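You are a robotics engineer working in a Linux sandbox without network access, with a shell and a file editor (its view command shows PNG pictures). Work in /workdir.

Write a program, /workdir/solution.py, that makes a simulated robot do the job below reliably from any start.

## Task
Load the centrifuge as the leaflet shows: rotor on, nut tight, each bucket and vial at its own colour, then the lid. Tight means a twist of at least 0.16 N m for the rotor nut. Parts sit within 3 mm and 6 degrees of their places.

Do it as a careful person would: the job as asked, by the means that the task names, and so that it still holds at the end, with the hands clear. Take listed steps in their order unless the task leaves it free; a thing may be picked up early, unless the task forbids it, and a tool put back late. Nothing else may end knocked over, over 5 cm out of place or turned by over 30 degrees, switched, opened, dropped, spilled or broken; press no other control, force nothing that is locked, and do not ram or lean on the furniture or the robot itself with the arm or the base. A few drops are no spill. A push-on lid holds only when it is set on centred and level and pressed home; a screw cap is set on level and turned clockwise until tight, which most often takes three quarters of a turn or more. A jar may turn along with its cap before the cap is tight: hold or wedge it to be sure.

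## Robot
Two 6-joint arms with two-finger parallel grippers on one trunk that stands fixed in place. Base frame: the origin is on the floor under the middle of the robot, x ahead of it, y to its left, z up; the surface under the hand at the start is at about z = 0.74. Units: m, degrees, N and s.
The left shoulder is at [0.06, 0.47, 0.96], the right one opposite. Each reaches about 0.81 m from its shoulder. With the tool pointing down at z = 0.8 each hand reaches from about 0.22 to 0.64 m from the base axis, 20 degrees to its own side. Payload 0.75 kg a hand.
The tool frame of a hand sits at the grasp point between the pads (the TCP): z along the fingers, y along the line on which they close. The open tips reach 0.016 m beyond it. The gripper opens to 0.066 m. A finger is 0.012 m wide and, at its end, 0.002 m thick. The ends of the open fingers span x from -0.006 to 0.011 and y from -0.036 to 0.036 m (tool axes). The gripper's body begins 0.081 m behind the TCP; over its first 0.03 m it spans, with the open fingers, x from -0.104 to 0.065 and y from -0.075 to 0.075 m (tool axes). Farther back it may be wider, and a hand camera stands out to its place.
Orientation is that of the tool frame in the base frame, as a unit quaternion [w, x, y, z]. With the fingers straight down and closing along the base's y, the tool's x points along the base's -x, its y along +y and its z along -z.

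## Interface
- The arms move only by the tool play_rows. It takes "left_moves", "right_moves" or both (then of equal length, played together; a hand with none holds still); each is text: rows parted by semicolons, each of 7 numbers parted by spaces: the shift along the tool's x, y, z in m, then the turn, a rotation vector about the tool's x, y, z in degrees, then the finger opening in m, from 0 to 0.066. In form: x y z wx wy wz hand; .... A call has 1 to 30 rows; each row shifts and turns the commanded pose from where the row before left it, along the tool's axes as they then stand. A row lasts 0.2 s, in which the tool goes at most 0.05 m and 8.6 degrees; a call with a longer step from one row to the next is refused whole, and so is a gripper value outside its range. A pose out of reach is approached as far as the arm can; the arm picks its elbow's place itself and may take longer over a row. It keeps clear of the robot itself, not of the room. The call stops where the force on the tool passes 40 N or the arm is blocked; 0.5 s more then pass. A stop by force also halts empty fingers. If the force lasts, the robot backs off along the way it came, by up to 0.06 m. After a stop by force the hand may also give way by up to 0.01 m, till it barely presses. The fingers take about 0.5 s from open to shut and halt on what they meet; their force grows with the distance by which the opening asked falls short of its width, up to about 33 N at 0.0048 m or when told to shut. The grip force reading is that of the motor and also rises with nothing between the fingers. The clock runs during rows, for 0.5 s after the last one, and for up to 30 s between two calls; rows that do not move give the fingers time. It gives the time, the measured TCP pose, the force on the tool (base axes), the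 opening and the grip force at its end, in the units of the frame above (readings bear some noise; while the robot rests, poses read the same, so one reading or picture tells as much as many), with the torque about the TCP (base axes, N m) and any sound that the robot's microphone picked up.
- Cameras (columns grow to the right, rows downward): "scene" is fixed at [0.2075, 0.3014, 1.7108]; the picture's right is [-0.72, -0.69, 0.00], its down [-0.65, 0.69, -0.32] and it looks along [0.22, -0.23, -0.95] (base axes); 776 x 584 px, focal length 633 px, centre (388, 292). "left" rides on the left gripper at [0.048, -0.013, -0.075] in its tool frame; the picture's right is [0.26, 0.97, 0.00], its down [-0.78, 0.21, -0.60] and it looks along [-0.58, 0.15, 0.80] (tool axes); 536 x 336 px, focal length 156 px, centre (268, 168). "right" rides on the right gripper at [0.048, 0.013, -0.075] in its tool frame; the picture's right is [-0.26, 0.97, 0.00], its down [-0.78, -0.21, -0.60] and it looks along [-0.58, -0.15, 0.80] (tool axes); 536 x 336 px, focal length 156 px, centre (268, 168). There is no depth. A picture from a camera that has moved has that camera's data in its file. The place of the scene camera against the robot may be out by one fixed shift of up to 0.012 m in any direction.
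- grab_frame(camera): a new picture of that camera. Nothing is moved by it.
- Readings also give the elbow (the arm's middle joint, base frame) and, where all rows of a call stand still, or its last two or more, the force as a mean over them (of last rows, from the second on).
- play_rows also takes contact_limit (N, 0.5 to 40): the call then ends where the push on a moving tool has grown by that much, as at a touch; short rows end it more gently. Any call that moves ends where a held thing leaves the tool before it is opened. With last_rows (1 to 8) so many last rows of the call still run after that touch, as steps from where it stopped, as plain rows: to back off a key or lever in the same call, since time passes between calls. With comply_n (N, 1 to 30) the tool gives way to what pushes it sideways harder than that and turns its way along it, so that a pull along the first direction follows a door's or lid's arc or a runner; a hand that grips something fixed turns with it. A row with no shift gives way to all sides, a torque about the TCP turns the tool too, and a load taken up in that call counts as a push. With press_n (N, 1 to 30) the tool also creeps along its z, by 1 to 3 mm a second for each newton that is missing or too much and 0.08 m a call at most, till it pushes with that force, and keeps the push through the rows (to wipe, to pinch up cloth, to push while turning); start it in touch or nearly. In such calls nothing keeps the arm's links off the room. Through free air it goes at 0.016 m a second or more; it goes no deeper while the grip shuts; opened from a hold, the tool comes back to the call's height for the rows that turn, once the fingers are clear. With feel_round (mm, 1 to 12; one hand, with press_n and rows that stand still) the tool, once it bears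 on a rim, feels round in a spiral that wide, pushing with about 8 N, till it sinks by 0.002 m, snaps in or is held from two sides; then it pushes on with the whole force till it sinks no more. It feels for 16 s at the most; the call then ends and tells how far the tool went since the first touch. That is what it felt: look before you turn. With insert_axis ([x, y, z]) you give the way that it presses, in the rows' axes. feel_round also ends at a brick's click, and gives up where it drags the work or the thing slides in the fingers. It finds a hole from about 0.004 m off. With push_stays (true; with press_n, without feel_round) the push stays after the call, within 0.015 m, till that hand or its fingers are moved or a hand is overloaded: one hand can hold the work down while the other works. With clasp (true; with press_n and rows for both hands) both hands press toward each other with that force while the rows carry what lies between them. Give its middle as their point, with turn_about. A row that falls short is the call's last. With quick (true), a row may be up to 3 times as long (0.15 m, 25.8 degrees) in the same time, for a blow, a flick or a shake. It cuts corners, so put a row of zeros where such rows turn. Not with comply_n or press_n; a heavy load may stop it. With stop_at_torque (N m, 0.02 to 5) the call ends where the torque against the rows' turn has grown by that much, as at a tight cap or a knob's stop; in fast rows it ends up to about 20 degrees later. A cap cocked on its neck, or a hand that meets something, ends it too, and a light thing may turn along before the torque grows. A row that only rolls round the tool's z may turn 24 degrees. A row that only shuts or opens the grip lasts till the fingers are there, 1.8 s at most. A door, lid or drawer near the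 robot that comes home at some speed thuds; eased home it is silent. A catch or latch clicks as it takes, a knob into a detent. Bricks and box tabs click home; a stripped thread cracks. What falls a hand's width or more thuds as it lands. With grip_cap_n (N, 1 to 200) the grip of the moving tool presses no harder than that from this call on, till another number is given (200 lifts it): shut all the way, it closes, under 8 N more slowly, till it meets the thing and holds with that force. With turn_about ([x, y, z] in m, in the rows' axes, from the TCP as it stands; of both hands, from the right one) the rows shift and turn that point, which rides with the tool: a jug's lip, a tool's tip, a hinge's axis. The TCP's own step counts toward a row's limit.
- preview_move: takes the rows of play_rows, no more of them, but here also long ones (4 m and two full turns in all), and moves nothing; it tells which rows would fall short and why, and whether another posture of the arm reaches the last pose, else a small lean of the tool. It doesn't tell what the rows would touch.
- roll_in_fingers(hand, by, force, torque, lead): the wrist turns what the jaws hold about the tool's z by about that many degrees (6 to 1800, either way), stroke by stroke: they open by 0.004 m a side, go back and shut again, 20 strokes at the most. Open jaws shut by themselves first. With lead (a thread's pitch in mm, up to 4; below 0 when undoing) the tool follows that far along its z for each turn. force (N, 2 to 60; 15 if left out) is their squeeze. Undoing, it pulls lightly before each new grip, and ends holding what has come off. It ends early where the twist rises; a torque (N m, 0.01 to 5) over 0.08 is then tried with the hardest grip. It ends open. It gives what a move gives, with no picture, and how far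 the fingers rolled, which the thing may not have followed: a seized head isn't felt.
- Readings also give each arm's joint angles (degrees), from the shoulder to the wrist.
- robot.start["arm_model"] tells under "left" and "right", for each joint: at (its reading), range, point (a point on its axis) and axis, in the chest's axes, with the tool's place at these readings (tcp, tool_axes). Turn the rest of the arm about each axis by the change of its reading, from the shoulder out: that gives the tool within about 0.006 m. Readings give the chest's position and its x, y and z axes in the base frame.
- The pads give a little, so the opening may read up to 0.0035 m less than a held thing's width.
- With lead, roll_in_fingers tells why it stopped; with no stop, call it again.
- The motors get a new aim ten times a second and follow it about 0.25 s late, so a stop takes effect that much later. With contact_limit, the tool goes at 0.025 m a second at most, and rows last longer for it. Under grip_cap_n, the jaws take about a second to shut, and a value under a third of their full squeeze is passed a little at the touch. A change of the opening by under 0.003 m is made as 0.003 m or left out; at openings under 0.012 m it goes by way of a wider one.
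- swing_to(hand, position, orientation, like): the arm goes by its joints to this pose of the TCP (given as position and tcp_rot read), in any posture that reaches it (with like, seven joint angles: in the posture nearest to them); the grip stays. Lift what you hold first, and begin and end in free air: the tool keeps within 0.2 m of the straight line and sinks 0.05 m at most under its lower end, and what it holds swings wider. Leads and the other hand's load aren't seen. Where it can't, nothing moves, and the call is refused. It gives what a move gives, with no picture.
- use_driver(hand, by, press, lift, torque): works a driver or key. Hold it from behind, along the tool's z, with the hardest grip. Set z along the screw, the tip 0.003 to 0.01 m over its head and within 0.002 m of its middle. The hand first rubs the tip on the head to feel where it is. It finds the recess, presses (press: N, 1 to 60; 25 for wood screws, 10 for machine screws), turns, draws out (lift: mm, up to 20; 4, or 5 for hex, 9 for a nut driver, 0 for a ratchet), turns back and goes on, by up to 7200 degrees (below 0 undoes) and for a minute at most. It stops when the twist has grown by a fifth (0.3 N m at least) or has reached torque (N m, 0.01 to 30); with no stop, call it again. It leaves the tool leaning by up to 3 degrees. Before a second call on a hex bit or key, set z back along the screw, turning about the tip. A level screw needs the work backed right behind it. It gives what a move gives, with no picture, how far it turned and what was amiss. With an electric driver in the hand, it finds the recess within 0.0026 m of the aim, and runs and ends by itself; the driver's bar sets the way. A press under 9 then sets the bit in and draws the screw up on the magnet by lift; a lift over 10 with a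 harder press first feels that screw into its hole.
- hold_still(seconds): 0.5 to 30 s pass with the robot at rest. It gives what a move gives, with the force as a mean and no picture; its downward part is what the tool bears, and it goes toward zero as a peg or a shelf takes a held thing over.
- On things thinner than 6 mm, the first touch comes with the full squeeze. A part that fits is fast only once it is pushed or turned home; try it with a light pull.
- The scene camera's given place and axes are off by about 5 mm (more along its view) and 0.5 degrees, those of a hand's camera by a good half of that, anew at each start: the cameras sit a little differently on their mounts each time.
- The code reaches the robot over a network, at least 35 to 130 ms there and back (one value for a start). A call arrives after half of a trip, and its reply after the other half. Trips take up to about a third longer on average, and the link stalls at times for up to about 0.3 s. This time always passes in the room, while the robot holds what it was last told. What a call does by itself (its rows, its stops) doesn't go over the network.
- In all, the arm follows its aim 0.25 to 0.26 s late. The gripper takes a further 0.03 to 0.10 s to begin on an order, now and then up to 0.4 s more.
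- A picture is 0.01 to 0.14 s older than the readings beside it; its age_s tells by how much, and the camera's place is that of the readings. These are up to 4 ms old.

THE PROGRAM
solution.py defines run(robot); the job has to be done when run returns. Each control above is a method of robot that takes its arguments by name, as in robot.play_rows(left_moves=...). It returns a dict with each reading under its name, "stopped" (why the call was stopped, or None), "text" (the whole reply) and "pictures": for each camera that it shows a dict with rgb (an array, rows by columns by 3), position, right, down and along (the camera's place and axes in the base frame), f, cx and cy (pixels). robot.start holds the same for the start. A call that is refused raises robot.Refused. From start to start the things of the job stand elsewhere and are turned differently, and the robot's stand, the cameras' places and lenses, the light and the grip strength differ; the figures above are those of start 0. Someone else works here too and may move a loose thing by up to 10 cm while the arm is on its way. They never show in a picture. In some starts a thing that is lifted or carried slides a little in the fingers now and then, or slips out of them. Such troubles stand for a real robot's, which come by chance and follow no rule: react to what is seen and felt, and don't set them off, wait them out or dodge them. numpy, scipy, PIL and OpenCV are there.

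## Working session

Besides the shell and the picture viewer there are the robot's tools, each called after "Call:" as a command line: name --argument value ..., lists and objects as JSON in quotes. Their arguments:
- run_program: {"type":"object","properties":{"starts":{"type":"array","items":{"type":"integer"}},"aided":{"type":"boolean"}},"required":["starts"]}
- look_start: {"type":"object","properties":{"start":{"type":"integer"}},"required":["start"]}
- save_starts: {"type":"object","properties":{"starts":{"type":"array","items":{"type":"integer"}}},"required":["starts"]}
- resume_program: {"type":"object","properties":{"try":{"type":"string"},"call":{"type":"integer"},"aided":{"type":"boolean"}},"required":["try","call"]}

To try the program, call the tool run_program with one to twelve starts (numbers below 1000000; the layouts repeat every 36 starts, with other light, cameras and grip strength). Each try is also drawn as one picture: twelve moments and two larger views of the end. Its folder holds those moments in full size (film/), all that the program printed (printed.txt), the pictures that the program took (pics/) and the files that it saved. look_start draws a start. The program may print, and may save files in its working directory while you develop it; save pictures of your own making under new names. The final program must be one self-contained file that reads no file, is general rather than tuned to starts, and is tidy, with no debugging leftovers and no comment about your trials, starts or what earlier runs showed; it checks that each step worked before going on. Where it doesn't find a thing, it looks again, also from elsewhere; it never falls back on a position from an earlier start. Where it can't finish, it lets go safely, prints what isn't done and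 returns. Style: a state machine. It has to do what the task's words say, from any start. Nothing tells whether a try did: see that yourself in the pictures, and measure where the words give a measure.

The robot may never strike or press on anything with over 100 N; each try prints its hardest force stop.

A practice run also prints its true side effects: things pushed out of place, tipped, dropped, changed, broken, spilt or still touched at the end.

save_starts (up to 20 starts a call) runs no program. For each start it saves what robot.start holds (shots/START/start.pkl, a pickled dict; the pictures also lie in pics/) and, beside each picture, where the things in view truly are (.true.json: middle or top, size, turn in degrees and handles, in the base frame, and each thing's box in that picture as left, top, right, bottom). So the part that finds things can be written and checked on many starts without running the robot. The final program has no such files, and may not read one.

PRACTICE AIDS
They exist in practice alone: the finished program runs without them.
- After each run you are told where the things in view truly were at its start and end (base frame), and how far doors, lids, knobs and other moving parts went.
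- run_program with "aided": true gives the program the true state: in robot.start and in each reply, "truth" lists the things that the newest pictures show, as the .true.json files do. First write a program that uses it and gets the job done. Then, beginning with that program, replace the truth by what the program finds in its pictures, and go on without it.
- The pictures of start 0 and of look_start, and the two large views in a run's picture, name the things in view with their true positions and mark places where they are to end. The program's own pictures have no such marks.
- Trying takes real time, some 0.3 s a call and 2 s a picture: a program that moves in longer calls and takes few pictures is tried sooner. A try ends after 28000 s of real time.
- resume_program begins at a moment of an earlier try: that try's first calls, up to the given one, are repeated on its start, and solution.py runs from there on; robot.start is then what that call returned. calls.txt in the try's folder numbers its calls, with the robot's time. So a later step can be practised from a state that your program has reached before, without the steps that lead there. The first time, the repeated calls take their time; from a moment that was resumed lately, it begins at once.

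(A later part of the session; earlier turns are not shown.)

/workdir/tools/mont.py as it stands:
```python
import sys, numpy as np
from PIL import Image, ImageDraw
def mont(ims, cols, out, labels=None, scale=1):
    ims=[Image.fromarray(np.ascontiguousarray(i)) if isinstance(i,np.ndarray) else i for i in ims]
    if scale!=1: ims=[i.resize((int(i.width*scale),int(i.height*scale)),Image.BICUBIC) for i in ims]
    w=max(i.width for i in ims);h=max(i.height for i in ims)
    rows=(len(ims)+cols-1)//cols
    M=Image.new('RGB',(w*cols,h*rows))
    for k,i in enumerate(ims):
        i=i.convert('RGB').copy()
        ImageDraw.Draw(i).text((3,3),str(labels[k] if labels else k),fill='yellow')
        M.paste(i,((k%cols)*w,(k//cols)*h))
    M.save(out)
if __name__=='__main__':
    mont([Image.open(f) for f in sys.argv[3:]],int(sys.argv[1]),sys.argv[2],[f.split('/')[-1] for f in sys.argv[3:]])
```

View /workdir/view/a.png

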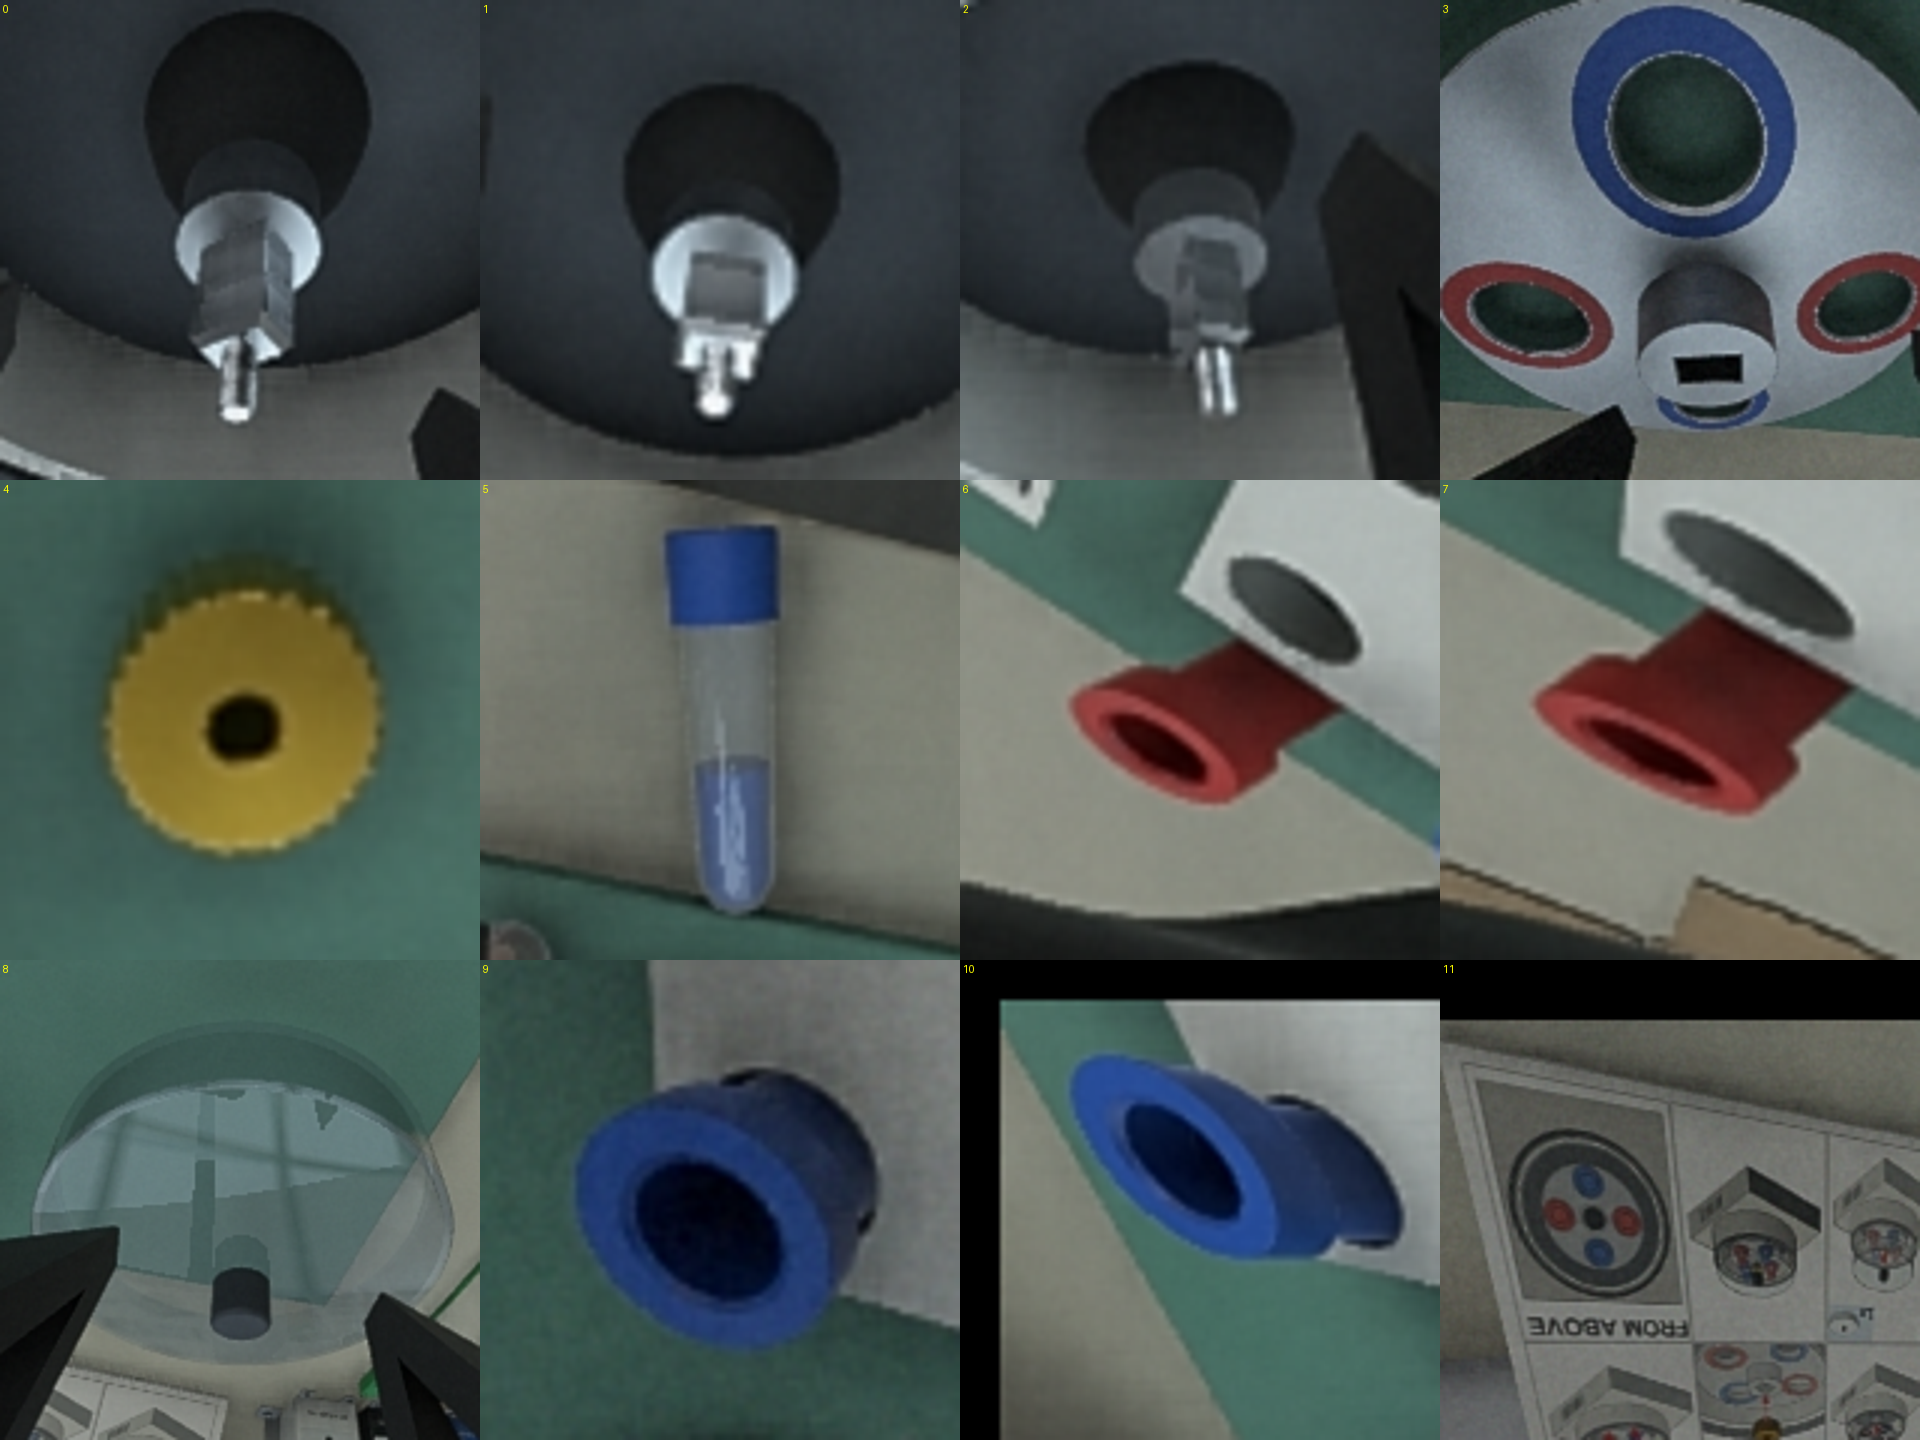

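```bash
cd /workdir; cat > tools/geo.py <<'E'
import numpy as np, cv2, json, pickle
from scipy.spatial.transform import Rotation as Rot
from PIL import Image
class Cam:
    def __init__(s,d):
        s.p=np.array(d['position'],float); M=np.c_[d['right'],d['down'],d['along']].astype(float)
        u,_,vt=np.linalg.svd(M); s.R=u@vt; s.f=d['f']; s.c=np.array([d['cx']-.5,d['cy']-.5]); s.rgb=d.get('rgb')
    def moved(s,x):
        import copy
        c=copy.copy(s); c.p=s.p+x[:3]; c.R=Rot.from_rotvec(x[3:6]).as_matrix()@s.R; return c
    def proj(s,X):
        Y=(np.asarray(X)-s.p)@s.R
        return s.f*Y[...,:2]/np.maximum(Y[...,2:],1e-4)+s.c
    def ray(s,uv):
        uv=np.asarray(uv,float)
        d=np.concatenate([(uv-s.c)/s.f,np.ones(uv.shape[:-1]+(1,))],-1)@s.R.T
        return d/np.linalg.norm(d,axis=-1,keepdims=True)
    def onz(s,uv,z):
        d=s.ray(uv); return s.p+d*((z-s.p[2])/d[...,2:])
def circle(c,r,n=64):
    a=np.arange(n)*2*np.pi/n
    return np.array(c)+np.c_[r*np.cos(a),r*np.sin(a),0*a]
def Rz(d): return Rot.from_euler('z',d,degrees=True).as_matrix()
def truth(s):
    th={}
    for c in ['scene','left','right']:
        for t in json.load(open(f'/workdir/shots/{s%36}/pics/000_{c}.true.json'))['things']:
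            th[(t['name'],tuple(t['centre']))]=t
    return list(th.values())
def start(s): return pickle.load(open(f'/workdir/shots/{s}/start.pkl','rb'))
def draw(cam,curves,k=3,box=None,gain=1.0):
    im=cv2.resize(np.clip(cam.rgb*gain,0,255).astype(np.uint8),None,fx=k,fy=k,interpolation=cv2.INTER_CUBIC)
    for X in curves:
        ok=((X-cam.p)@cam.R)[:,2]>0.01
        for u in (cam.proj(X[ok])+.5)*k-.5:
            if abs(u).max()<1e4: cv2.circle(im,(int(u[0]*16),int(u[1]*16)),12,(255,255,0),-1,cv2.LINE_AA,4)
    if box: im=im[max(0,box[1]*k):box[3]*k,max(0,box[0]*k):box[2]*k]
    return im
def ortho(cam,c,z,half,res):
    n=int(2*half/res); g=(np.arange(n)-n/2+.5)*res
    X=np.stack([c[0]-g[:,None]+0*g[None],c[1]-g[None]+0*g[:,None],np.full((n,n),z)],-1)
    uv=cam.proj(X).astype(np.float32)
    return cv2.remap(cam.rgb,uv[...,0],uv[...,1],cv2.INTER_CUBIC)
E
python3 - <<'E'
import sys; sys.path.insert(0,'tools')
from geo import *; from mont import mont
out=[]
for s in [1,11,6,4]:
    cam=Cam(start(s)['pictures']['scene']); T=truth(s)
    t=[t for t in T if t['name']=='white centrifuge'][0]
    R=Rz(t['yaw']+90); c=np.array(t['centre'])+R@[0.0125,0,0]; c[2]=0
    cs=[circle(c+[0,0,z],r,48) for z,r in [(0.86,0.09),(0.86,0.078),(0.81,0.078),(0.878,0.003)]]
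    cs.append(np.array([c+R@[x,y,z] for x in (-.125,.1) for y in (-.1,.1) for z in np.arange(.75,.811,.01)]))
    u=cam.proj(c+[0,0,.82]).astype(int)
    out.append(draw(cam,cs,4,(u[0]-115,u[1]-100,u[0]+115,u[1]+100)))
mont(out,2,'view/a.png')
E
```

```text
(no output)
```

View /workdir/view/a.png

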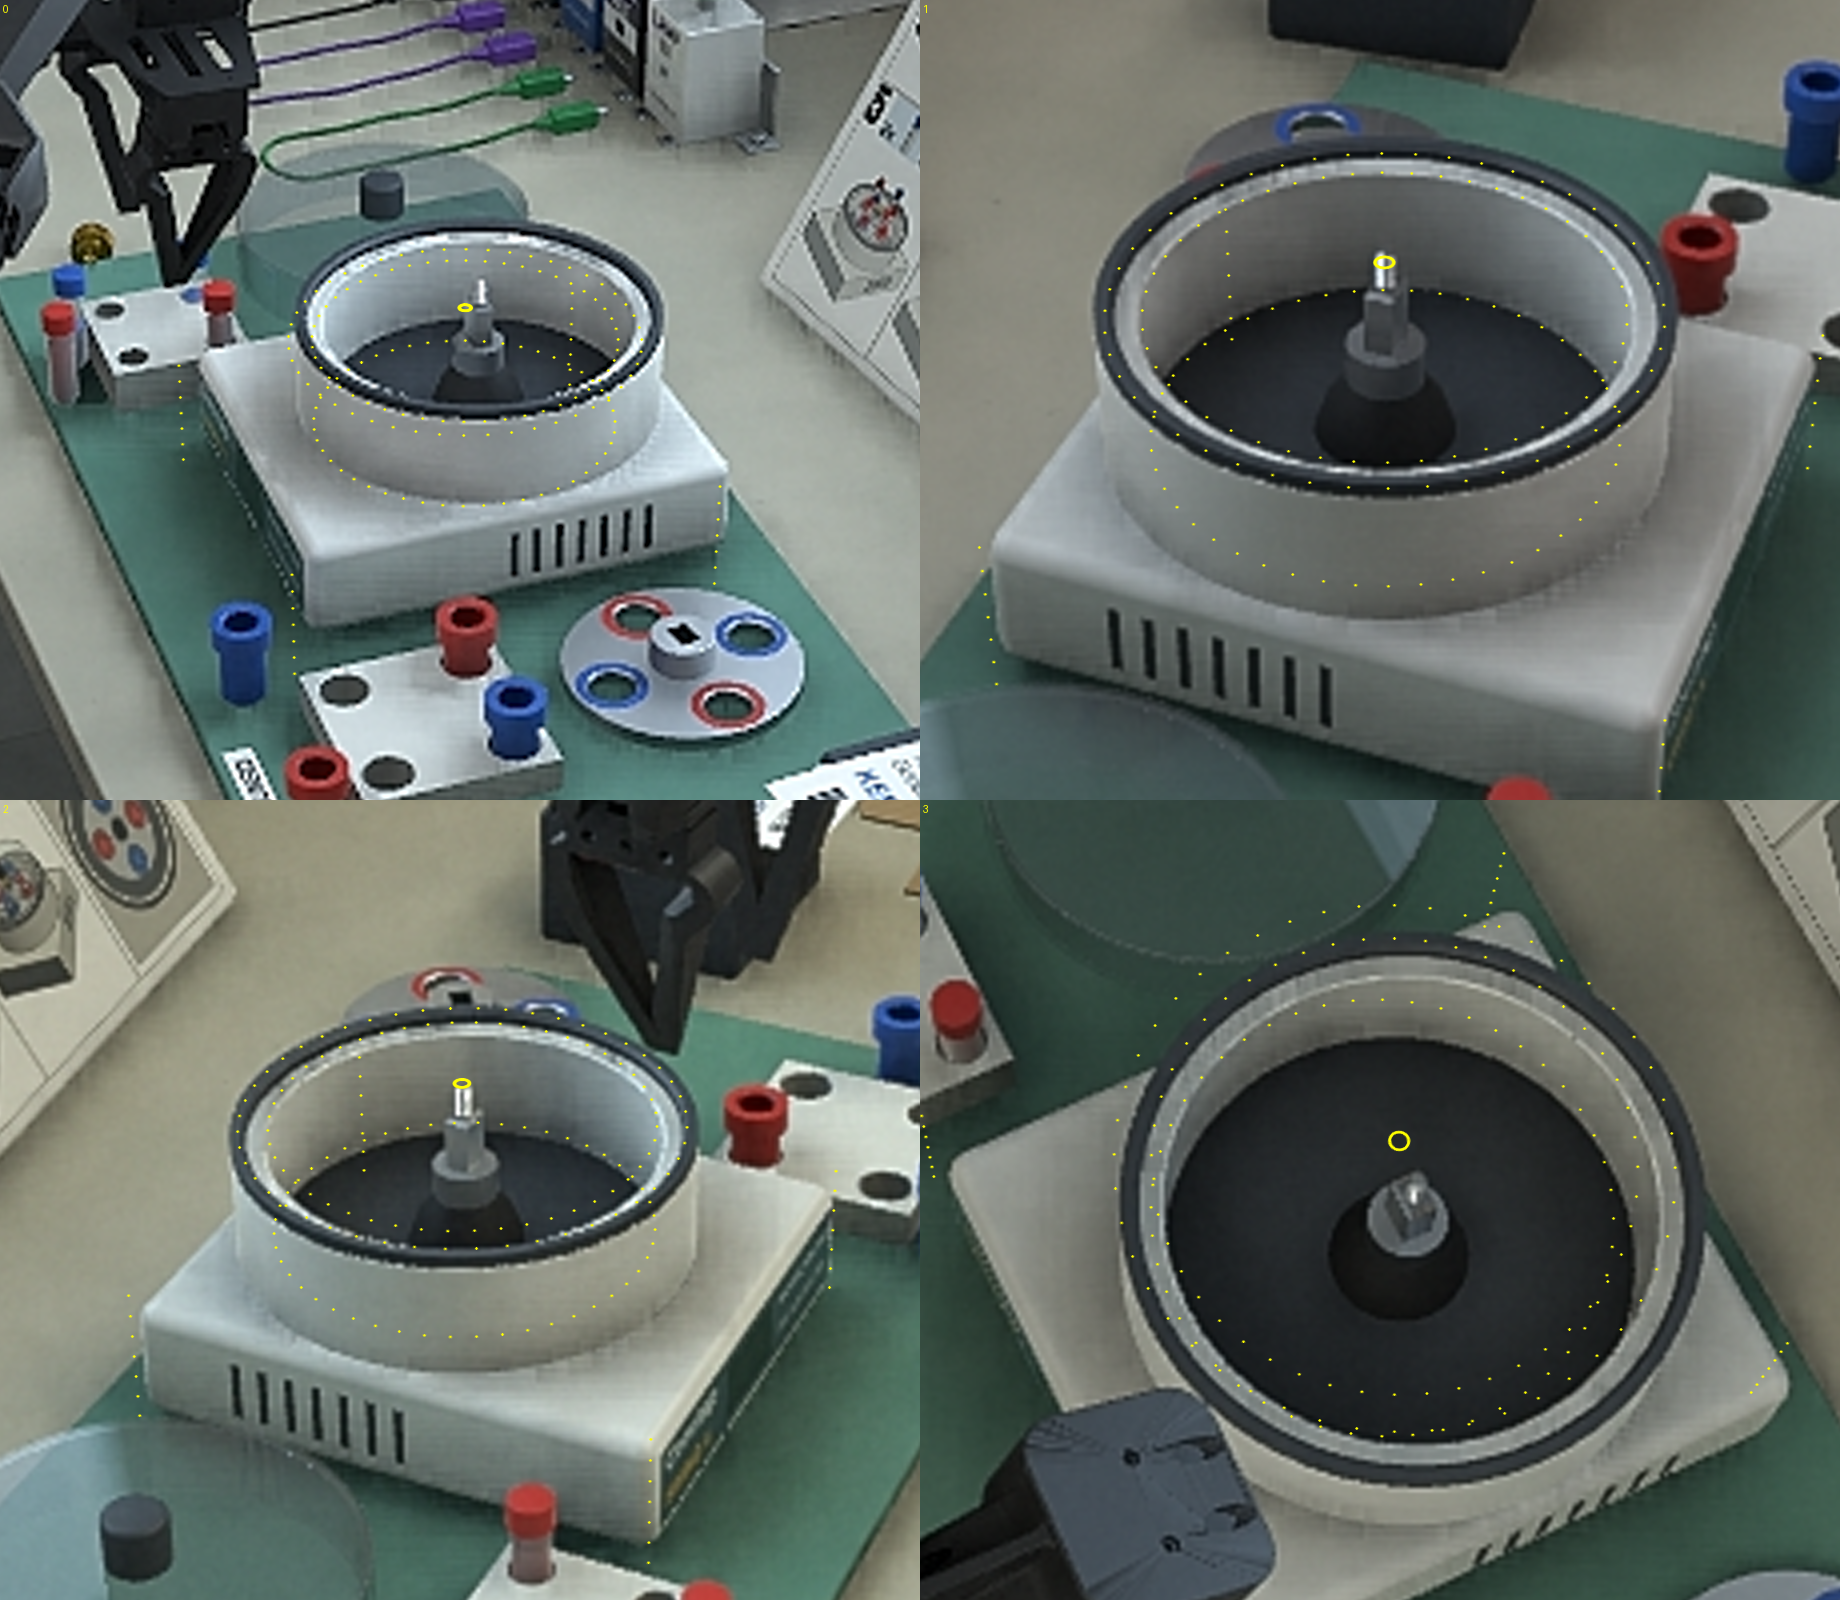

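```bash
cd /workdir; cat > tools/ba0.py <<'E'
import sys; sys.path.insert(0,'tools')
from geo import *; from mont import mont
L=pickle.load(open('runs/003_start0/log.pkl','rb'))
cams=[Cam(list(r['pictures'].values())[0]) for r in L]
T=truth(0)
t=[t for t in T if t['name']=='white centrifuge'][0]
R=Rz(t['yaw']+90); c=np.array(t['centre'])+R@[0.0125,0,0]; c[2]=0
cs=[circle(c+[0,0,z],r,64) for z,r in [(0.862,0.093),(0.805,0.079),(0.878,0.003),(0.842,0.013)]]
b=np.array([.462,.049,.75]); g=np.linspace(-1,1,60)[:,None]
cs+=[b+(np.array([.16*s,0,0])+g*[0,.3,0])@R.T for s in (-1,1)]+[b+(np.array([0,.3*s,0])+g*[.16,0,0])@R.T for s in (-1,1)]
for t in T:
    if t['name'].split()[-1] in('bucket','vial','nut','rotor') and t['tilt']<2:
        cs.append(circle(t['centre'][:2]+[t['foot_top_z'][1] if t['name']!='rotor' else 0.755],t['size'][0]/2,20))
if __name__=='__main__':
    idx=[1,3,5,9,13,17,20,22,24]
    mont([draw(cams[i],cs,1) for i in idx],3,'view/a.png',idx)
E
python3 tools/ba0.py
```

```text
(no output)
```

View /workdir/view/a.png

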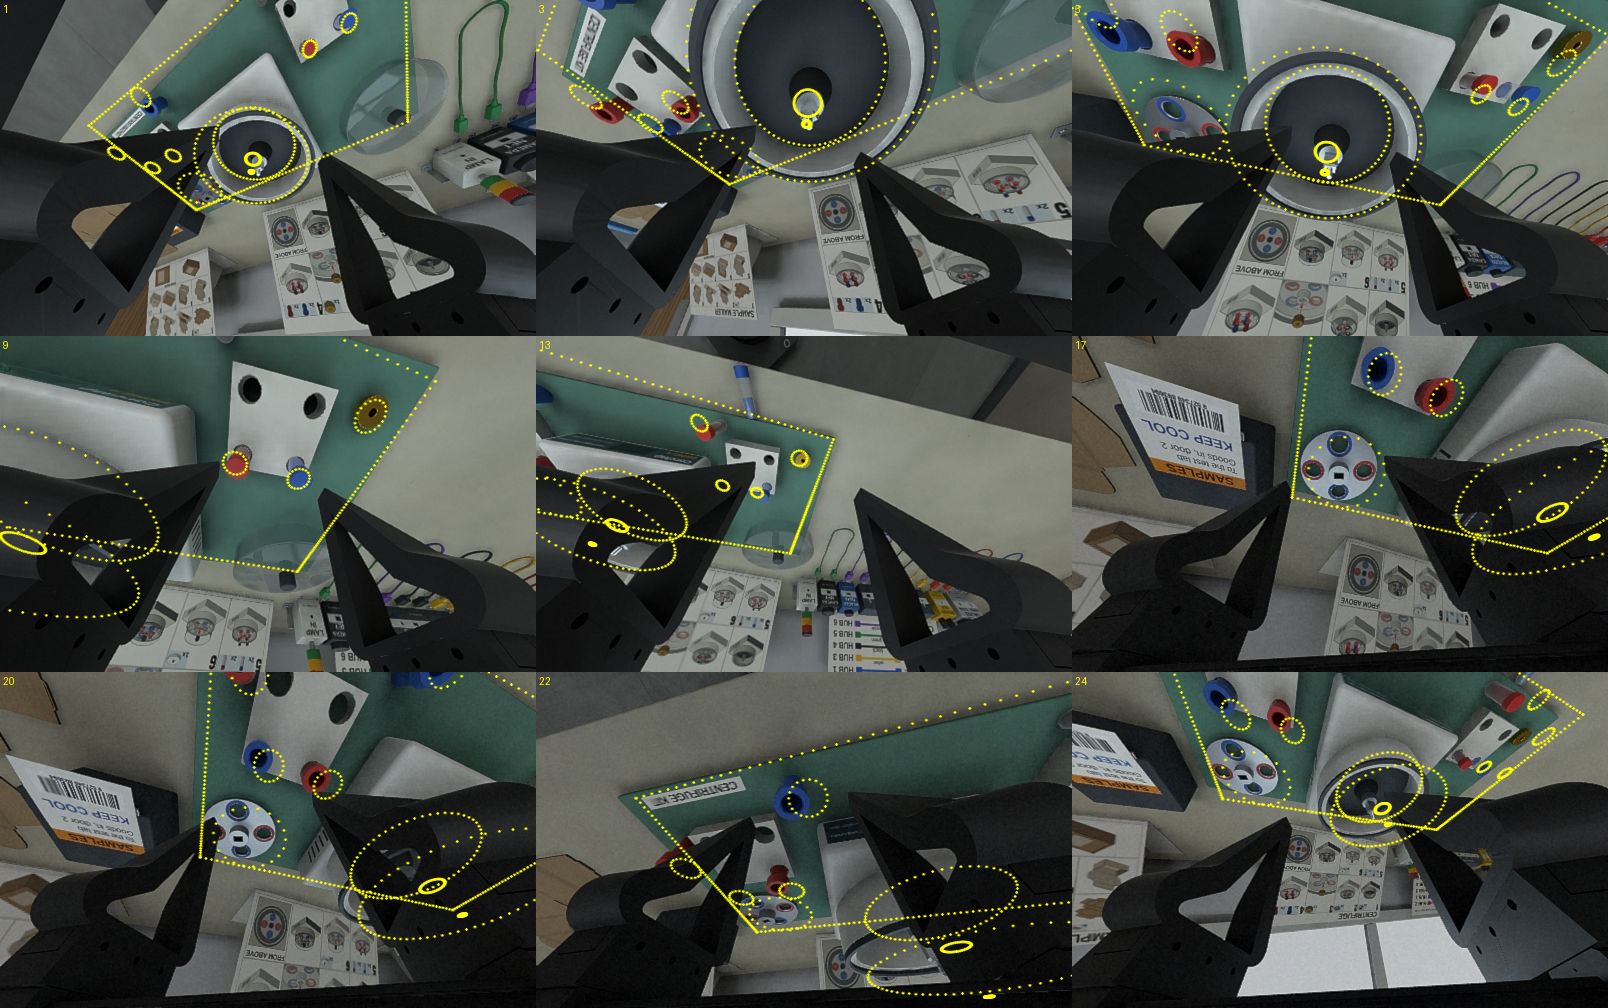

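```bash
cd /workdir; cat > tools/ba1.py <<'E'
import sys; sys.path.insert(0,'tools')
from geo import *; from mont import mont
from scipy.ndimage import map_coordinates
from scipy.optimize import least_squares
L=pickle.load(open('runs/003_start0/log.pkl','rb'))
cams=[Cam(list(r['pictures'].values())[0]) for r in L]
for c in cams:
    I=cv2.GaussianBlur(c.rgb.astype(np.float32),(0,0),0.6)
    c.ch={'L':I.mean(2),'G':(I[...,1]-I[...,0])/(I.mean(2)+15)*150,'R':(I[...,0]-I[...,1]),'B':I[...,2]-I[...,0],'Y':(I[...,0]-I[...,2])}
RB=Rz(-1); B=np.array([.462,.049,0])
P0=dict(rimR=.093,rimZ=.861,rimr=.087,rimz2=.862,floorR=.079,floorZ=.805,cu=.035,cv=0.,
  r1u0=-.11,r1u1=-.01,r1v0=-.245,r1v1=-.14,r1z=.772,h1=.013,r2u0=-.129,r2u1=-.046,r2v0=.131,r2v1=.217,r2z=.776,h2=.009,
  seatR=.013,seatZ=.842,coneR=.022,ringR=.017,ringZ=.756,ringD=.038,rotR=.059,hubR=.015,holeR=.0125,rx=.553,ry=-.174,ryaw=.016*1.745*.1*100/10)
P0['ryaw']=np.radians(16)/10
def line(a,b,n): t=(np.arange(n)[:,None]+.5)/n; a=np.array(a);b=np.array(b); return a+t*(b-a),np.tile(b-a,(n,1))/np.linalg.norm(b-a)
def circ(c,r,n):
    a=np.arange(n)*2*np.pi/n; return circle(c,r,n),np.c_[-np.sin(a),np.cos(a),0*a]
def rect(u0,u1,v0,v1,z,n):
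    q=[(u0,v0,z),(u1,v0,z),(u1,v1,z),(u0,v1,z)]
    l=[line(q[i],q[(i+1)%4],n) for i in range(4)]
    return np.vstack([a for a,b in l]),np.vstack([b for a,b in l])
def model(P):
    E=[]
    def add(e,ch,s,w=True):
        X,T=e
        E.append((X@RB.T+B,T@RB.T,ch,s) if w else (X,T,ch,s))
    # s=+1: channel higher inside
    add(rect(-.16,.16,-.3,.3,.75,60),'G',1)
    cu,cv=P['cu'],P['cv']
    add(circ((cu,cv,P['rimZ']),P['rimR'],90),'L',-1)
    add(circ((cu,cv,P['rimz2']),P['rimr'],90),'L',1)
    add(circ((cu,cv,P['floorZ']),P['floorR'],90),'L',-1)
    add(circ((cu,cv,P['floorZ']),P['coneR'],30),'L',-1)
    add(circ((cu,cv,P['seatZ']),P['seatR'],30),'L',1)
    add(rect(P['r1u0'],P['r1u1'],P['r1v0'],P['r1v1'],P['r1z'],20),'L',1)
    add(rect(P['r2u0'],P['r2u1'],P['r2v0'],P['r2v1'],P['r2z'],20),'L',1)
    for v in(-.16,-.225): add(circ((-.09,v,P['r1z']),P['h1'],20),'L',-1)
    for v in(.148,.2): add(circ((-.1125,v,P['r2z']),P['h2'],20),'L',-1)
    rc=np.array([P['rx'],P['ry'],0])
    for k in range(4):
        a=P['ryaw']*10+k*np.pi/2
        add(circ(rc+[P['ringD']*np.cos(a),P['ringD']*np.sin(a),P['ringZ']],P['ringR'],30),'BR'[k%2],1,False)
        add(circ(rc+[P['ringD']*np.cos(a),P['ringD']*np.sin(a),P['ringZ']],P['holeR'],30),'BR'[k%2],-1,False)
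    add(circ(rc+[0,0,P['ringZ']],P['rotR'],60),'L',1,False)
    add(circ(rc+[0,0,.774],P['hubR'],30),'L',1,False)
    for t in T0:
        n=t['name'].split()
        if n[-1] in('bucket','vial') and t['tilt']<2: add(circ(t['centre'][:2]+[t['foot_top_z'][1]],t['size'][0]/2,16),n[0][0].upper(),1,False)
    return np.vstack([e[0] for e in E]),np.vstack([e[1] for e in E]),np.concatenate([[e[2]]*len(e[0]) for e in E]),np.concatenate([[e[3]]*len(e[0]) for e in E])
T0=truth(0)
def visible(c,X):
    ok=((X-c.p)@c.R)[:,2]>0.02
    u=c.proj(X); h,w=c.rgb.shape[:2]
    ok&=(u[:,0]>3)&(u[:,0]<w-4)&(u[:,1]>3)&(u[:,1]<h-4)
    for t in np.linspace(0.01,.9,90):
        Y=((X+(c.p-X)*t)-B)@RB; r=np.hypot(Y[:,0]-.035,Y[:,1])
        ok&=~((Y[:,2]<.80)&(abs(Y[:,1])<.1)&(abs(Y[:,0]-.0225)<.1125))
        ok&=~((Y[:,2]<.853)&(r>.081)&(r<.09))
    if hasattr(c,'mask'): ok[ok]&=~c.mask[u[ok,1].astype(int),u[ok,0].astype(int)]
    return ok
def measure(c,M,rng):
    X,T,ch,s=M; ok=visible(c,X); i=np.nonzero(ok)[0]
    u=c.proj(X[i]); t=c.proj(X[i]+1e-4*T[i])-u; t/=np.linalg.norm(t,axis=1,keepdims=True)
    n=np.c_[-t[:,1],t[:,0]]
    d=np.arange(-rng-1,rng+1.01,.25); S=u[:,None]+d[None,:,None]*n[:,None]
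    V=np.zeros(S.shape[:2])
    for k in c.ch:
        m=ch[i]==k
        if m.any(): V[m]=map_coordinates(c.ch[k],[S[m][...,1],S[m][...,0]],order=3,mode='nearest')
    g=-(V[:,4:]-V[:,:-4])*s[i,None]; dd=d[2:-2]
    j=np.argmax(g*np.exp(-.5*(dd/(rng*1.0))**2),1); j=np.clip(j,1,len(dd)-2); a=np.arange(len(i))
    y0,y1,y2=g[a,j-1],g[a,j],g[a,j+1]
    off=dd[j]+.25*np.clip(.5*(y0-y2)/np.minimum(y0-2*y1+y2,-1e-6),-1,1)
    k=y1>4
    return i[k],(u+off[:,None]*n)[k],n[k]
for grp in (range(1,17),range(17,26)):
    m=np.max([cams[i].ch['L'] for i in grp][:-1],0)<45
    m=cv2.dilate(cv2.morphologyEx(m.astype(np.uint8),cv2.MORPH_OPEN,np.ones((3,3))),np.ones((7,7)))>0
    for i in grp: cams[i].mask=m
def fitcam(c,M,x):
    for rng in (14,10,7,5,3,2,2):
        i,u,n=measure(c.moved(x),M,rng)
        f=lambda x:np.r_[((c.moved(x).proj(M[0][i])-u)*n).sum(1),x[:3]/.005*rng/3,x[3:]/.06]
        x=least_squares(f,x,loss='cauchy',f_scale=rng/4,x_scale=[.001]*3+[.005]*3).x
    return x
if __name__=='__main__':
    use=[0,1,2,3,4,5,6,7,8,9,10,11,13,17,18,19,20,21,22,23,24]
    P=dict(P0); M=model(P); xs={i:fitcam(cams[i],M,np.zeros(6)) for i in use}
    keys=list(P)
    from scipy.sparse import lil_matrix
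    for it,rng in enumerate([4,3,3,2,2,1.5]):
        M=model(P); obs={i:measure(cams[i].moved(xs[i]),M,rng) for i in use}
        def f(z):
            X=model(dict(zip(keys,z)))[0]
            return np.concatenate([((cams[i].moved(z[len(keys)+6*k:][:6]).proj(X[obs[i][0]])-obs[i][1])*obs[i][2]).sum(1) for k,i in enumerate(use)])
        z=np.r_[[P[k] for k in keys],np.concatenate([xs[i] for i in use])]
        r=f(z); J=np.array([(f(z+1e-6*e)-r)/1e-6 for e in np.eye(len(z))]).T
        dz=np.zeros(len(z))
        for _ in range(15):
            w=1/(1+((r+J@dz)/(rng/5))**2); dz=-np.linalg.solve(J.T@(J*w[:,None])+np.eye(len(z))*1e3,J.T@(w*r))
        z+=dz; P=dict(zip(keys,z)); xs={i:z[len(keys)+6*k:][:6] for k,i in enumerate(use)}
        print(np.median(abs(f(z))))
        if it==1: xs={i:fitcam(cams[i],model(P),xs[i]) for i in use}
    print({k:round(v*1000,1) for k,v in P.items()})
    for i in use: print(i,np.round(xs[i][:3]*1000,1),np.round(np.degrees(xs[i][3:]),2),'camframe',np.round(np.degrees(xs[i][3:])@cams[i].R,2))
    pickle.dump((P,xs),open('ba1.pkl','wb'))
    M=model(P); idx=[1,3,4,5,6,9,13,17,18,20,22,24]
    mont([draw(cams[i].moved(xs[i]),[M[0][visible(cams[i].moved(xs[i]),M[0])][::2]],1) for i in idx],3,'view/a.png',idx)
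E
time python3 tools/ba1.py
```

```text
0.29879046513539964
0.26316271486074067
0.2428951116646459
0.22255746275365618
0.22283903484178919
0.20941419040554385
{'rimR': np.float64(94.2), 'rimZ': np.float64(861.6), 'rimr': np.float64(87.5), 'rimz2': np.float64(856.9), 'floorR': np.float64(79.7), 'floorZ': np.float64(807.4), 'cu': np.float64(35.3), 'cv': np.float64(-0.2), 'r1u0': np.float64(-108.5), 'r1u1': np.float64(-12.2), 'r1v0': np.float64(-243.1), 'r1v1': np.float64(-142.9), 'r1z': np.float64(768.7), 'h1': np.float64(11.5), 'r2u0': np.float64(-126.4), 'r2u1': np.float64(-48.0), 'r2v0': np.float64(133.8), 'r2v1': np.float64(214.2), 'r2z': np.float64(776.7), 'h2': np.float64(8.7), 'seatR': np.float64(13.3), 'seatZ': np.float64(843.2), 'coneR': np.float64(23.7), 'ringR': np.float64(17.6), 'ringZ': np.float64(758.5), 'ringD': np.float64(40.2), 'rotR': np.float64(59.1), 'hubR': np.float64(15.9), 'holeR': np.float64(12.5), 'rx': np.float64(553.3), 'ry': np.float64(-175.0), 'ryaw': np.float64(27.0)}
0 [-5.7  2.6 -1.8] [-0.29 -0.21 -0.18] camframe [0.36 0.1  0.15]
1 [-0.2  4.4 -0.9] [-0.55  0.38 -4.19] camframe [ 0.03 -3.03  2.97]
2 [-8.1 -5.7 -1.8] [-0.73  0.16  3.31] camframe [-0.21  1.4  -3.08]
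3 [-5.2 -5.3 -1.5] [ 0.52 -0.67  2.97] camframe [-0.44  2.69 -1.45]
4 [ 1.2  2.7 -1.7] [ 0.8  -0.93 -3.89] camframe [ 0.   -2.77  2.99]
5 [-1.7  3.5 -1.4] [-0.38  0.19 -4.29] camframe [ 0.24 -2.83  3.24]
6 [-16.1  -6.2  -1.8] [-0.51 -0.26  3.89] camframe [-0.76  2.82 -2.63]
7 [ 0.4  4.7 -0.7] [-0.65  0.45 -4.51] camframe [ 0.03 -3.27  3.2 ]
8 [-2.1  2.9 -1.1] [-0.3  -0.02 -4.16] camframe [ 0.   -2.72  3.17]
9 [-2.3  3.  -1.2] [-0.19 -0.02 -4.27] camframe [-0.   -2.69  3.32]
10 [-0.7  2.6 -1.5] [-0.25 -0.02 -4.06] camframe [ 0.01 -2.6   3.13]
11 [-1.1  3.4 -1.1] [-0.26  0.01 -4.05] camframe [ 0.1  -2.65  3.08]
13 [-2.7  2.2 -2.6] [-0.31 -0.25 -3.97] camframe [-0.19 -2.67  2.96]
17 [-8.   4.2  2.1] [ 1.05 -3.55  2.11] camframe [-3.69  1.36 -1.65]
18 [-7.5  4.7  2.8] [ 0.66 -3.34  2.21] camframe [-3.34  1.31 -1.91]
19 [-7.9  5.3  5.9] [-0.03 -3.6   2.43] camframe [-3.08  2.12 -2.21]
20 [-6.3  5.6  1.8] [ 1.66 -3.35  2.37] camframe [-3.68  1.94 -1.52]
21 [-8.   5.8  3.1] [ 1.72 -3.07  2.44] camframe [-3.41  2.13 -1.48]
22 [ -7.5  31.8 -21.2] [-4.84 -3.94  1.28] camframe [-5.04 -2.28 -3.16]
23 [-12.3   5.4   1.3] [ 1.81 -1.25  3.75] camframe [-1.26  4.14 -0.39]
24 [-10.8   5.7   4. ] [ 1.67 -3.37  2.62] camframe [-3.45  2.81 -1.08]
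real	0m12.424s
user	0m13.401s
sys	0m0.240s
```

View /workdir/view/a.png

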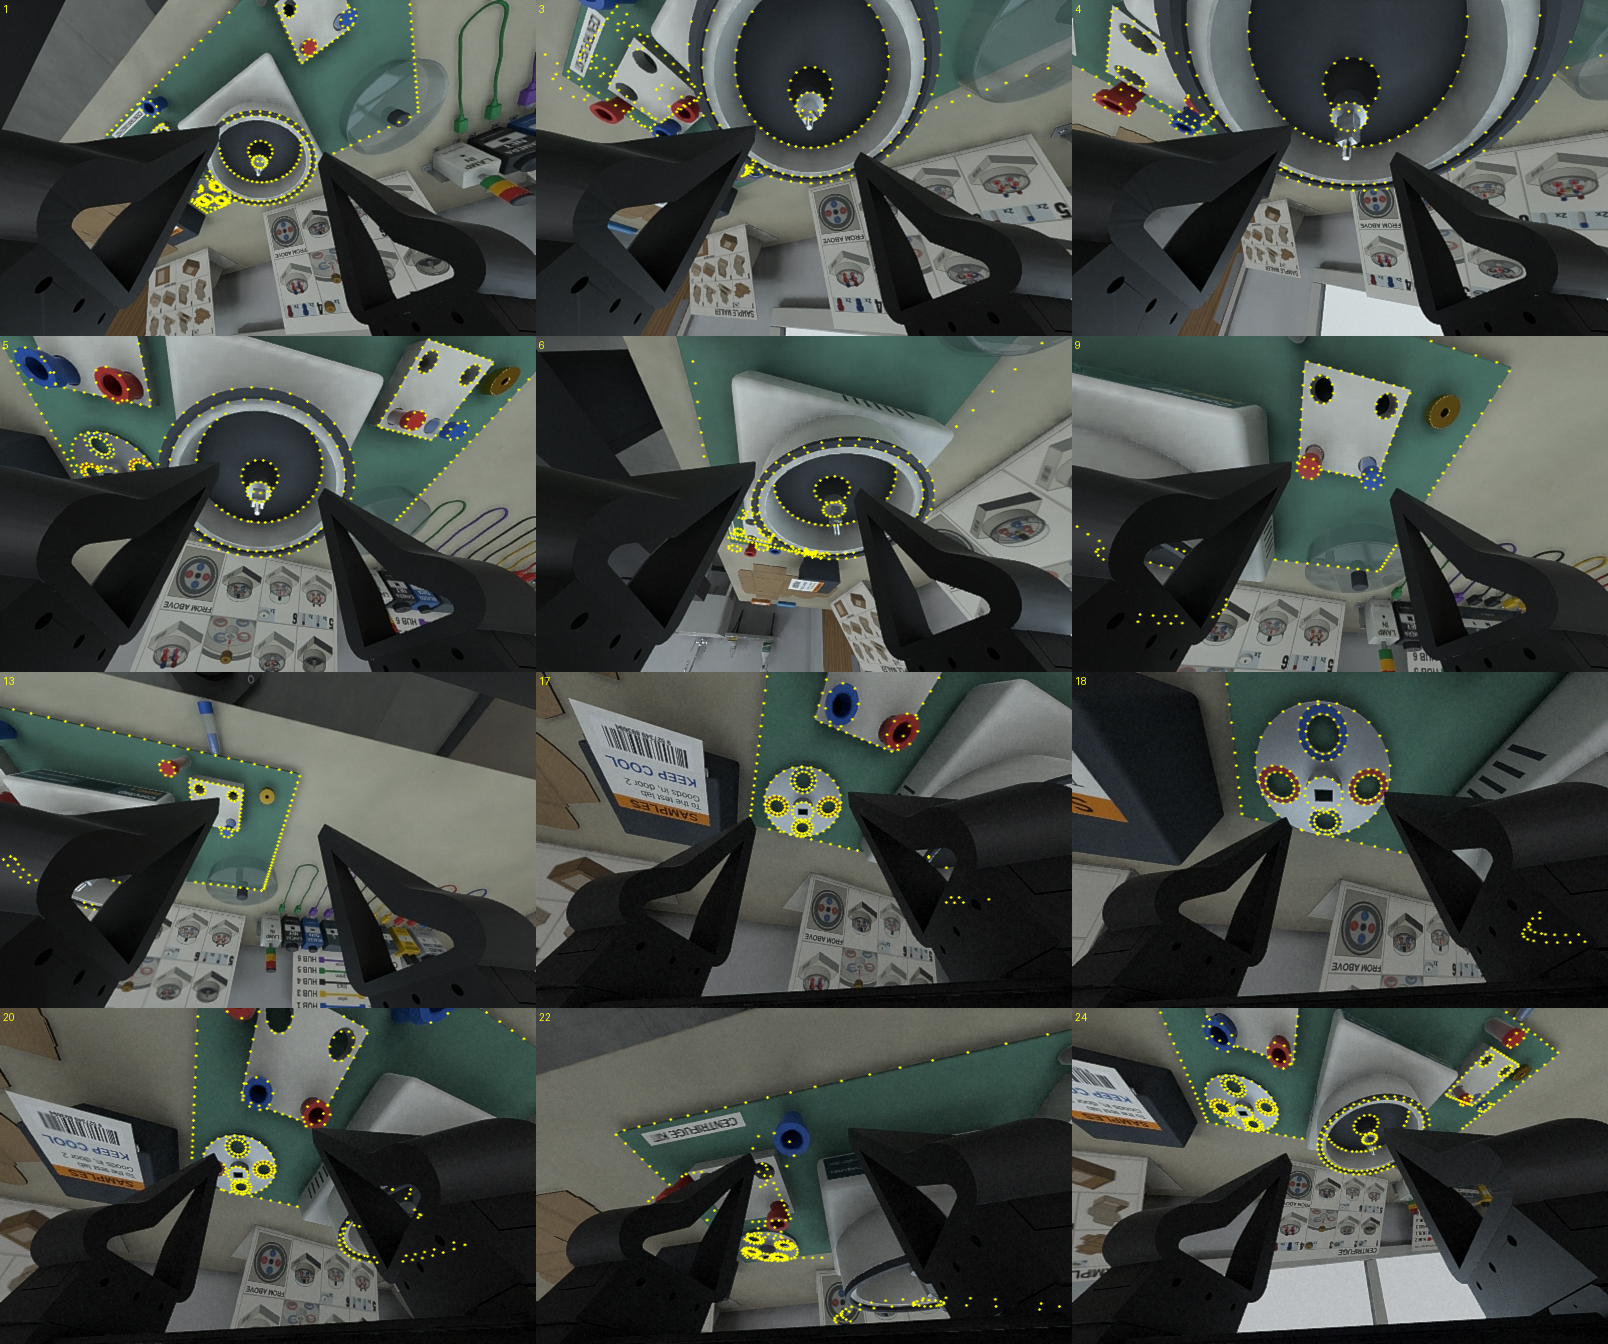

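```bash
cd /workdir
cat > tools/kin.py <<'E'
import numpy as np
from scipy.spatial.transform import Rotation as Rot
SH={'left':np.array([.0601,.47,.9601]),'right':np.array([.0601,-.47,.9601])}
L1=np.hypot(.06,.3); A1=np.arctan2(.06,.3); L2=.3; L3=.2
def rz(a): c,s=np.cos(a),np.sin(a); return np.array([[c,-s,0],[s,c,0],[0,0,1]])
def ry(a): c,s=np.cos(a),np.sin(a); return np.array([[c,0,s],[0,1,0],[-s,0,c]])
def fk(h,q):
    Rb=rz(q[0]); e=SH[h]+Rb@ry(q[1]+A1)[:,2]*L1
    Rf=Rb@ry(q[1]+q[2]); w=e+Rf[:,2]*L2
    R=Rf@rz(q[3])@ry(q[4])@rz(q[5])
    return w+R[:,2]*L3,R,e
def ik(h,p,R):
    w=p-R[:,2]*L3-SH[h]; d=np.linalg.norm(w)
    az=np.arctan2(w[1],w[0]); el=np.arctan2(np.hypot(w[0],w[1]),w[2])
    a=np.arccos(np.clip((L1**2+d*d-L2**2)/(2*L1*d),-1,1)); b=np.arccos(np.clip((L2**2+d*d-L1**2)/(2*L2*d),-1,1))
    q2=el-a-A1; q3=el+b-q2
    M=(rz(az)@ry(q2+q3)).T@R
    return np.array([az,q2,q3,np.arctan2(M[1,2],M[0,2]),np.arccos(np.clip(M[2,2],-1,1)),np.arctan2(M[2,1],-M[2,0])])
def q2R(q): return Rot.from_quat([q[1],q[2],q[3],q[0]]).as_matrix()
def joints(r,h):
    a=np.radians(np.array(r[h+'_joint angles']))[[0,1,3,4,5,6]]
    return a*([-1,1,1,-1,1,-1] if h=='left' else 1)
def jac(h,q):
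    p,R,e=fk(h,q); J=np.zeros((9,6))
    for j in range(6):
        p2,R2,e2=fk(h,q+1e-6*np.eye(6)[j]); J[:,j]=np.r_[p2-p,Rot.from_matrix(R2@R.T).as_rotvec(),e2-e]/1e-6
    return J
def qmeas(r,h):
    q=joints(r,h); p,R,e=fk(h,q); J=jac(h,q)
    res=np.r_[np.array(r[h+'_position'])-p,Rot.from_matrix(q2R(r[h+'_tcp_rot'])@R.T).as_rotvec(),np.array(r[h+'_elbow'])-e,np.zeros(6)]
    w=1/np.r_[[5e-5]*3,[6e-4]*3,[5e-5]*3,[5e-4]*6]
    A=np.vstack([J,np.eye(6)])*w[:,None]
    dq=np.linalg.lstsq(A,res*w,rcond=None)[0]
    return q+dq,(A@dq-res*w)
def toolR(az,tilt,roll=0): return rz(np.radians(az))@ry(np.radians(180-tilt))@rz(np.radians(roll))
E
python3 - <<'E'
import sys; sys.path.insert(0,'tools')
from geo import *; from kin import *
np.set_printoptions(precision=2,suppress=True,linewidth=200)
for s in range(4):
    r=start(s)
    for h in SH:
        q,res=qmeas(r,h); print(np.degrees(q),np.degrees(ik(h,np.array(r[h+'_position']),q2R(r[h+'_tcp_rot']))-q),res[:9], r['arm_model'][h]['at'])
E
cat tools/kin.py > solution.py; cat >> solution.py <<'E'
import pickle
def run(robot):
    s=robot.start; log=[]
    cmd={h:(np.array(s[h+'_position']),q2R(s[h+'_tcp_rot'])) for h in SH}
    T=[t for t in s['truth'] if t['name']=='white centrifuge'][0]
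    c=np.array(T['centre'])+[.0125,0,0]
    def go(h,p1,R1,extra=0,vs=0.03):
        p0,R0=cmd[h]; p1=np.array(p1)
        rv=Rot.from_matrix(R0.T@R1).as_rotvec()
        n=int(max(1,np.ceil(np.linalg.norm(p1-p0)/vs),np.ceil(np.degrees(np.linalg.norm(rv))/6)))
        out=[];R=R0
        for i in range(n):
            out.append('%.6f %.6f %.6f %.5f %.5f %.5f 0.066'%(*(R.T@(p1-p0)/n),*np.degrees(rv/n)))
            R=R@Rot.from_rotvec(rv/n).as_matrix()
        out+=['0 0 0 0 0 0 0.066']*extra
        r=robot.play_rows(**{h+'_moves':'; '.join(out)}); cmd[h]=(p1,R1)
        r.pop('truth',None)
        log.append(dict(h=h,p=p1,R=R1,r=r)); return r
    def snap(h): log[-1]['pic']=robot.grab_frame(camera=h)['pictures'][h]
    rng=np.random.default_rng(1)
    go('right',[0.3,-0.45,1.05],toolR(0,0)); go('left',[0.3,0.45,1.05],toolR(0,0))
    for h in SH:
        d=c[:2]-SH[h][:2]; az=np.degrees(np.arctan2(d[1],d[0])); u=d/np.linalg.norm(d)
        for tilt,back,z in((0,max(0.02,np.linalg.norm(d)-.55),.95),(30,max(0,np.linalg.norm(d)-.67),.94)):
            p=np.r_[c[:2]-u*back,z]; R=toolR(az,tilt)
            go(h,p,R); snap(h); q0=ik(h,p,R)
            for j in range(6):
                amp=np.radians([2,2,2.5,6,6,12][j])
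                for k,a in enumerate([1,.75,.5,.25,0,-.25,-.5,-1,0]):
                    go(h,*fk(h,q0+a*amp*np.eye(6)[j])[:2])
                    if abs(a)==1: snap(h)
            for k in range(8):
                go(h,*fk(h,q0+rng.normal(size=6)*np.radians([1,.7,1,3,3,6]))[:2])
                if k%2: snap(h)
            go(h,*cmd[h],extra=10)
        go(h,[0.3,SH[h][1]*.95,1.05],toolR(0,0))
    pickle.dump(log,open('log.pkl','wb'))
E
```

```text
[-27.68   4.14  90.89   0.15  85.79 -27.53] [ 0.05  0.    0.01 -0.07 -0.01  0.01] [-1.02 -1.48  1.25  1.69 -0.86 -1.32  5.95  6.62 -0.42] [27.65, 4.25, 0.0, 90.82, -0.14, 85.8, 27.51]
[53.55 23.98 63.72  0.03 93.31 53.31] [ 0.02 -0.03  0.06 -0.04 -0.05  0.03] [ 1.09 -0.24  1.39  0.17  1.49  0.3   0.36  3.28 -1.56] [53.55, 24.09, 0.0, 63.65, 0.04, 93.3, 53.31]
[-41.92  12.31  81.58   0.04  87.06 -41.74] [ 0.    0.02 -0.01  0.01  0.01 -0.06] [-1.07  0.01  1.47 -0.5  -0.13 -1.81  8.18 -1.76  8.27] [41.9, 12.4, 0.0, 81.49, -0.02, 87.09, 41.73]
[54.97 30.85 52.9  -0.04 97.24 54.72] [ 0.02 -0.09  0.17 -0.05 -0.15  0.04] [ 0.9   1.29  0.91 -0.89  2.43  0.67 -0.68 -0.67 -4.44] [54.97, 30.96, 0.0, 52.84, -0.01, 97.17, 54.65]
[-51.06  11.75  82.49   0.06  86.59 -50.87] [-0.   -0.01  0.02  0.02 -0.02  0.03] [-0.61 -0.53  1.1  -0.1   0.55  1.08  6.14 -6.08 12.01] [51.06, 11.85, 0.0, 82.4, -0.03, 86.61, 50.85]
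[51.06 11.53 82.36  0.14 87.04 50.76] [ 0.08 -0.03  0.05 -0.13 -0.05  0.03] [ 2.46 -0.65  0.25  1.59  3.54 -1.59 -7.31  7.4   1.07] [51.11, 11.63, 0.0, 82.27, 0.06, 87.05, 50.8]
[-34.51  11.07  80.33   0.02  89.65 -34.29] [ 0.   -0.06  0.08 -0.   -0.08  0.02] [ 1.08 -1.17 -0.17  1.04  1.49  0.37  1.71  0.27  2.02] [34.5, 11.17, 0.0, 80.25, -0.03, 89.59, 34.25]
[62.27 27.92 53.07  0.02 99.99 62.08] [ 0.02  0.05 -0.08 -0.04  0.08 -0.02] [ 0.43 -1.01  0.76  1.83  0.47 -0.93  0.38  7.23  1.92] [62.32, 28.05, 0.0, 52.96, -0.02, 99.97, 62.05]
```

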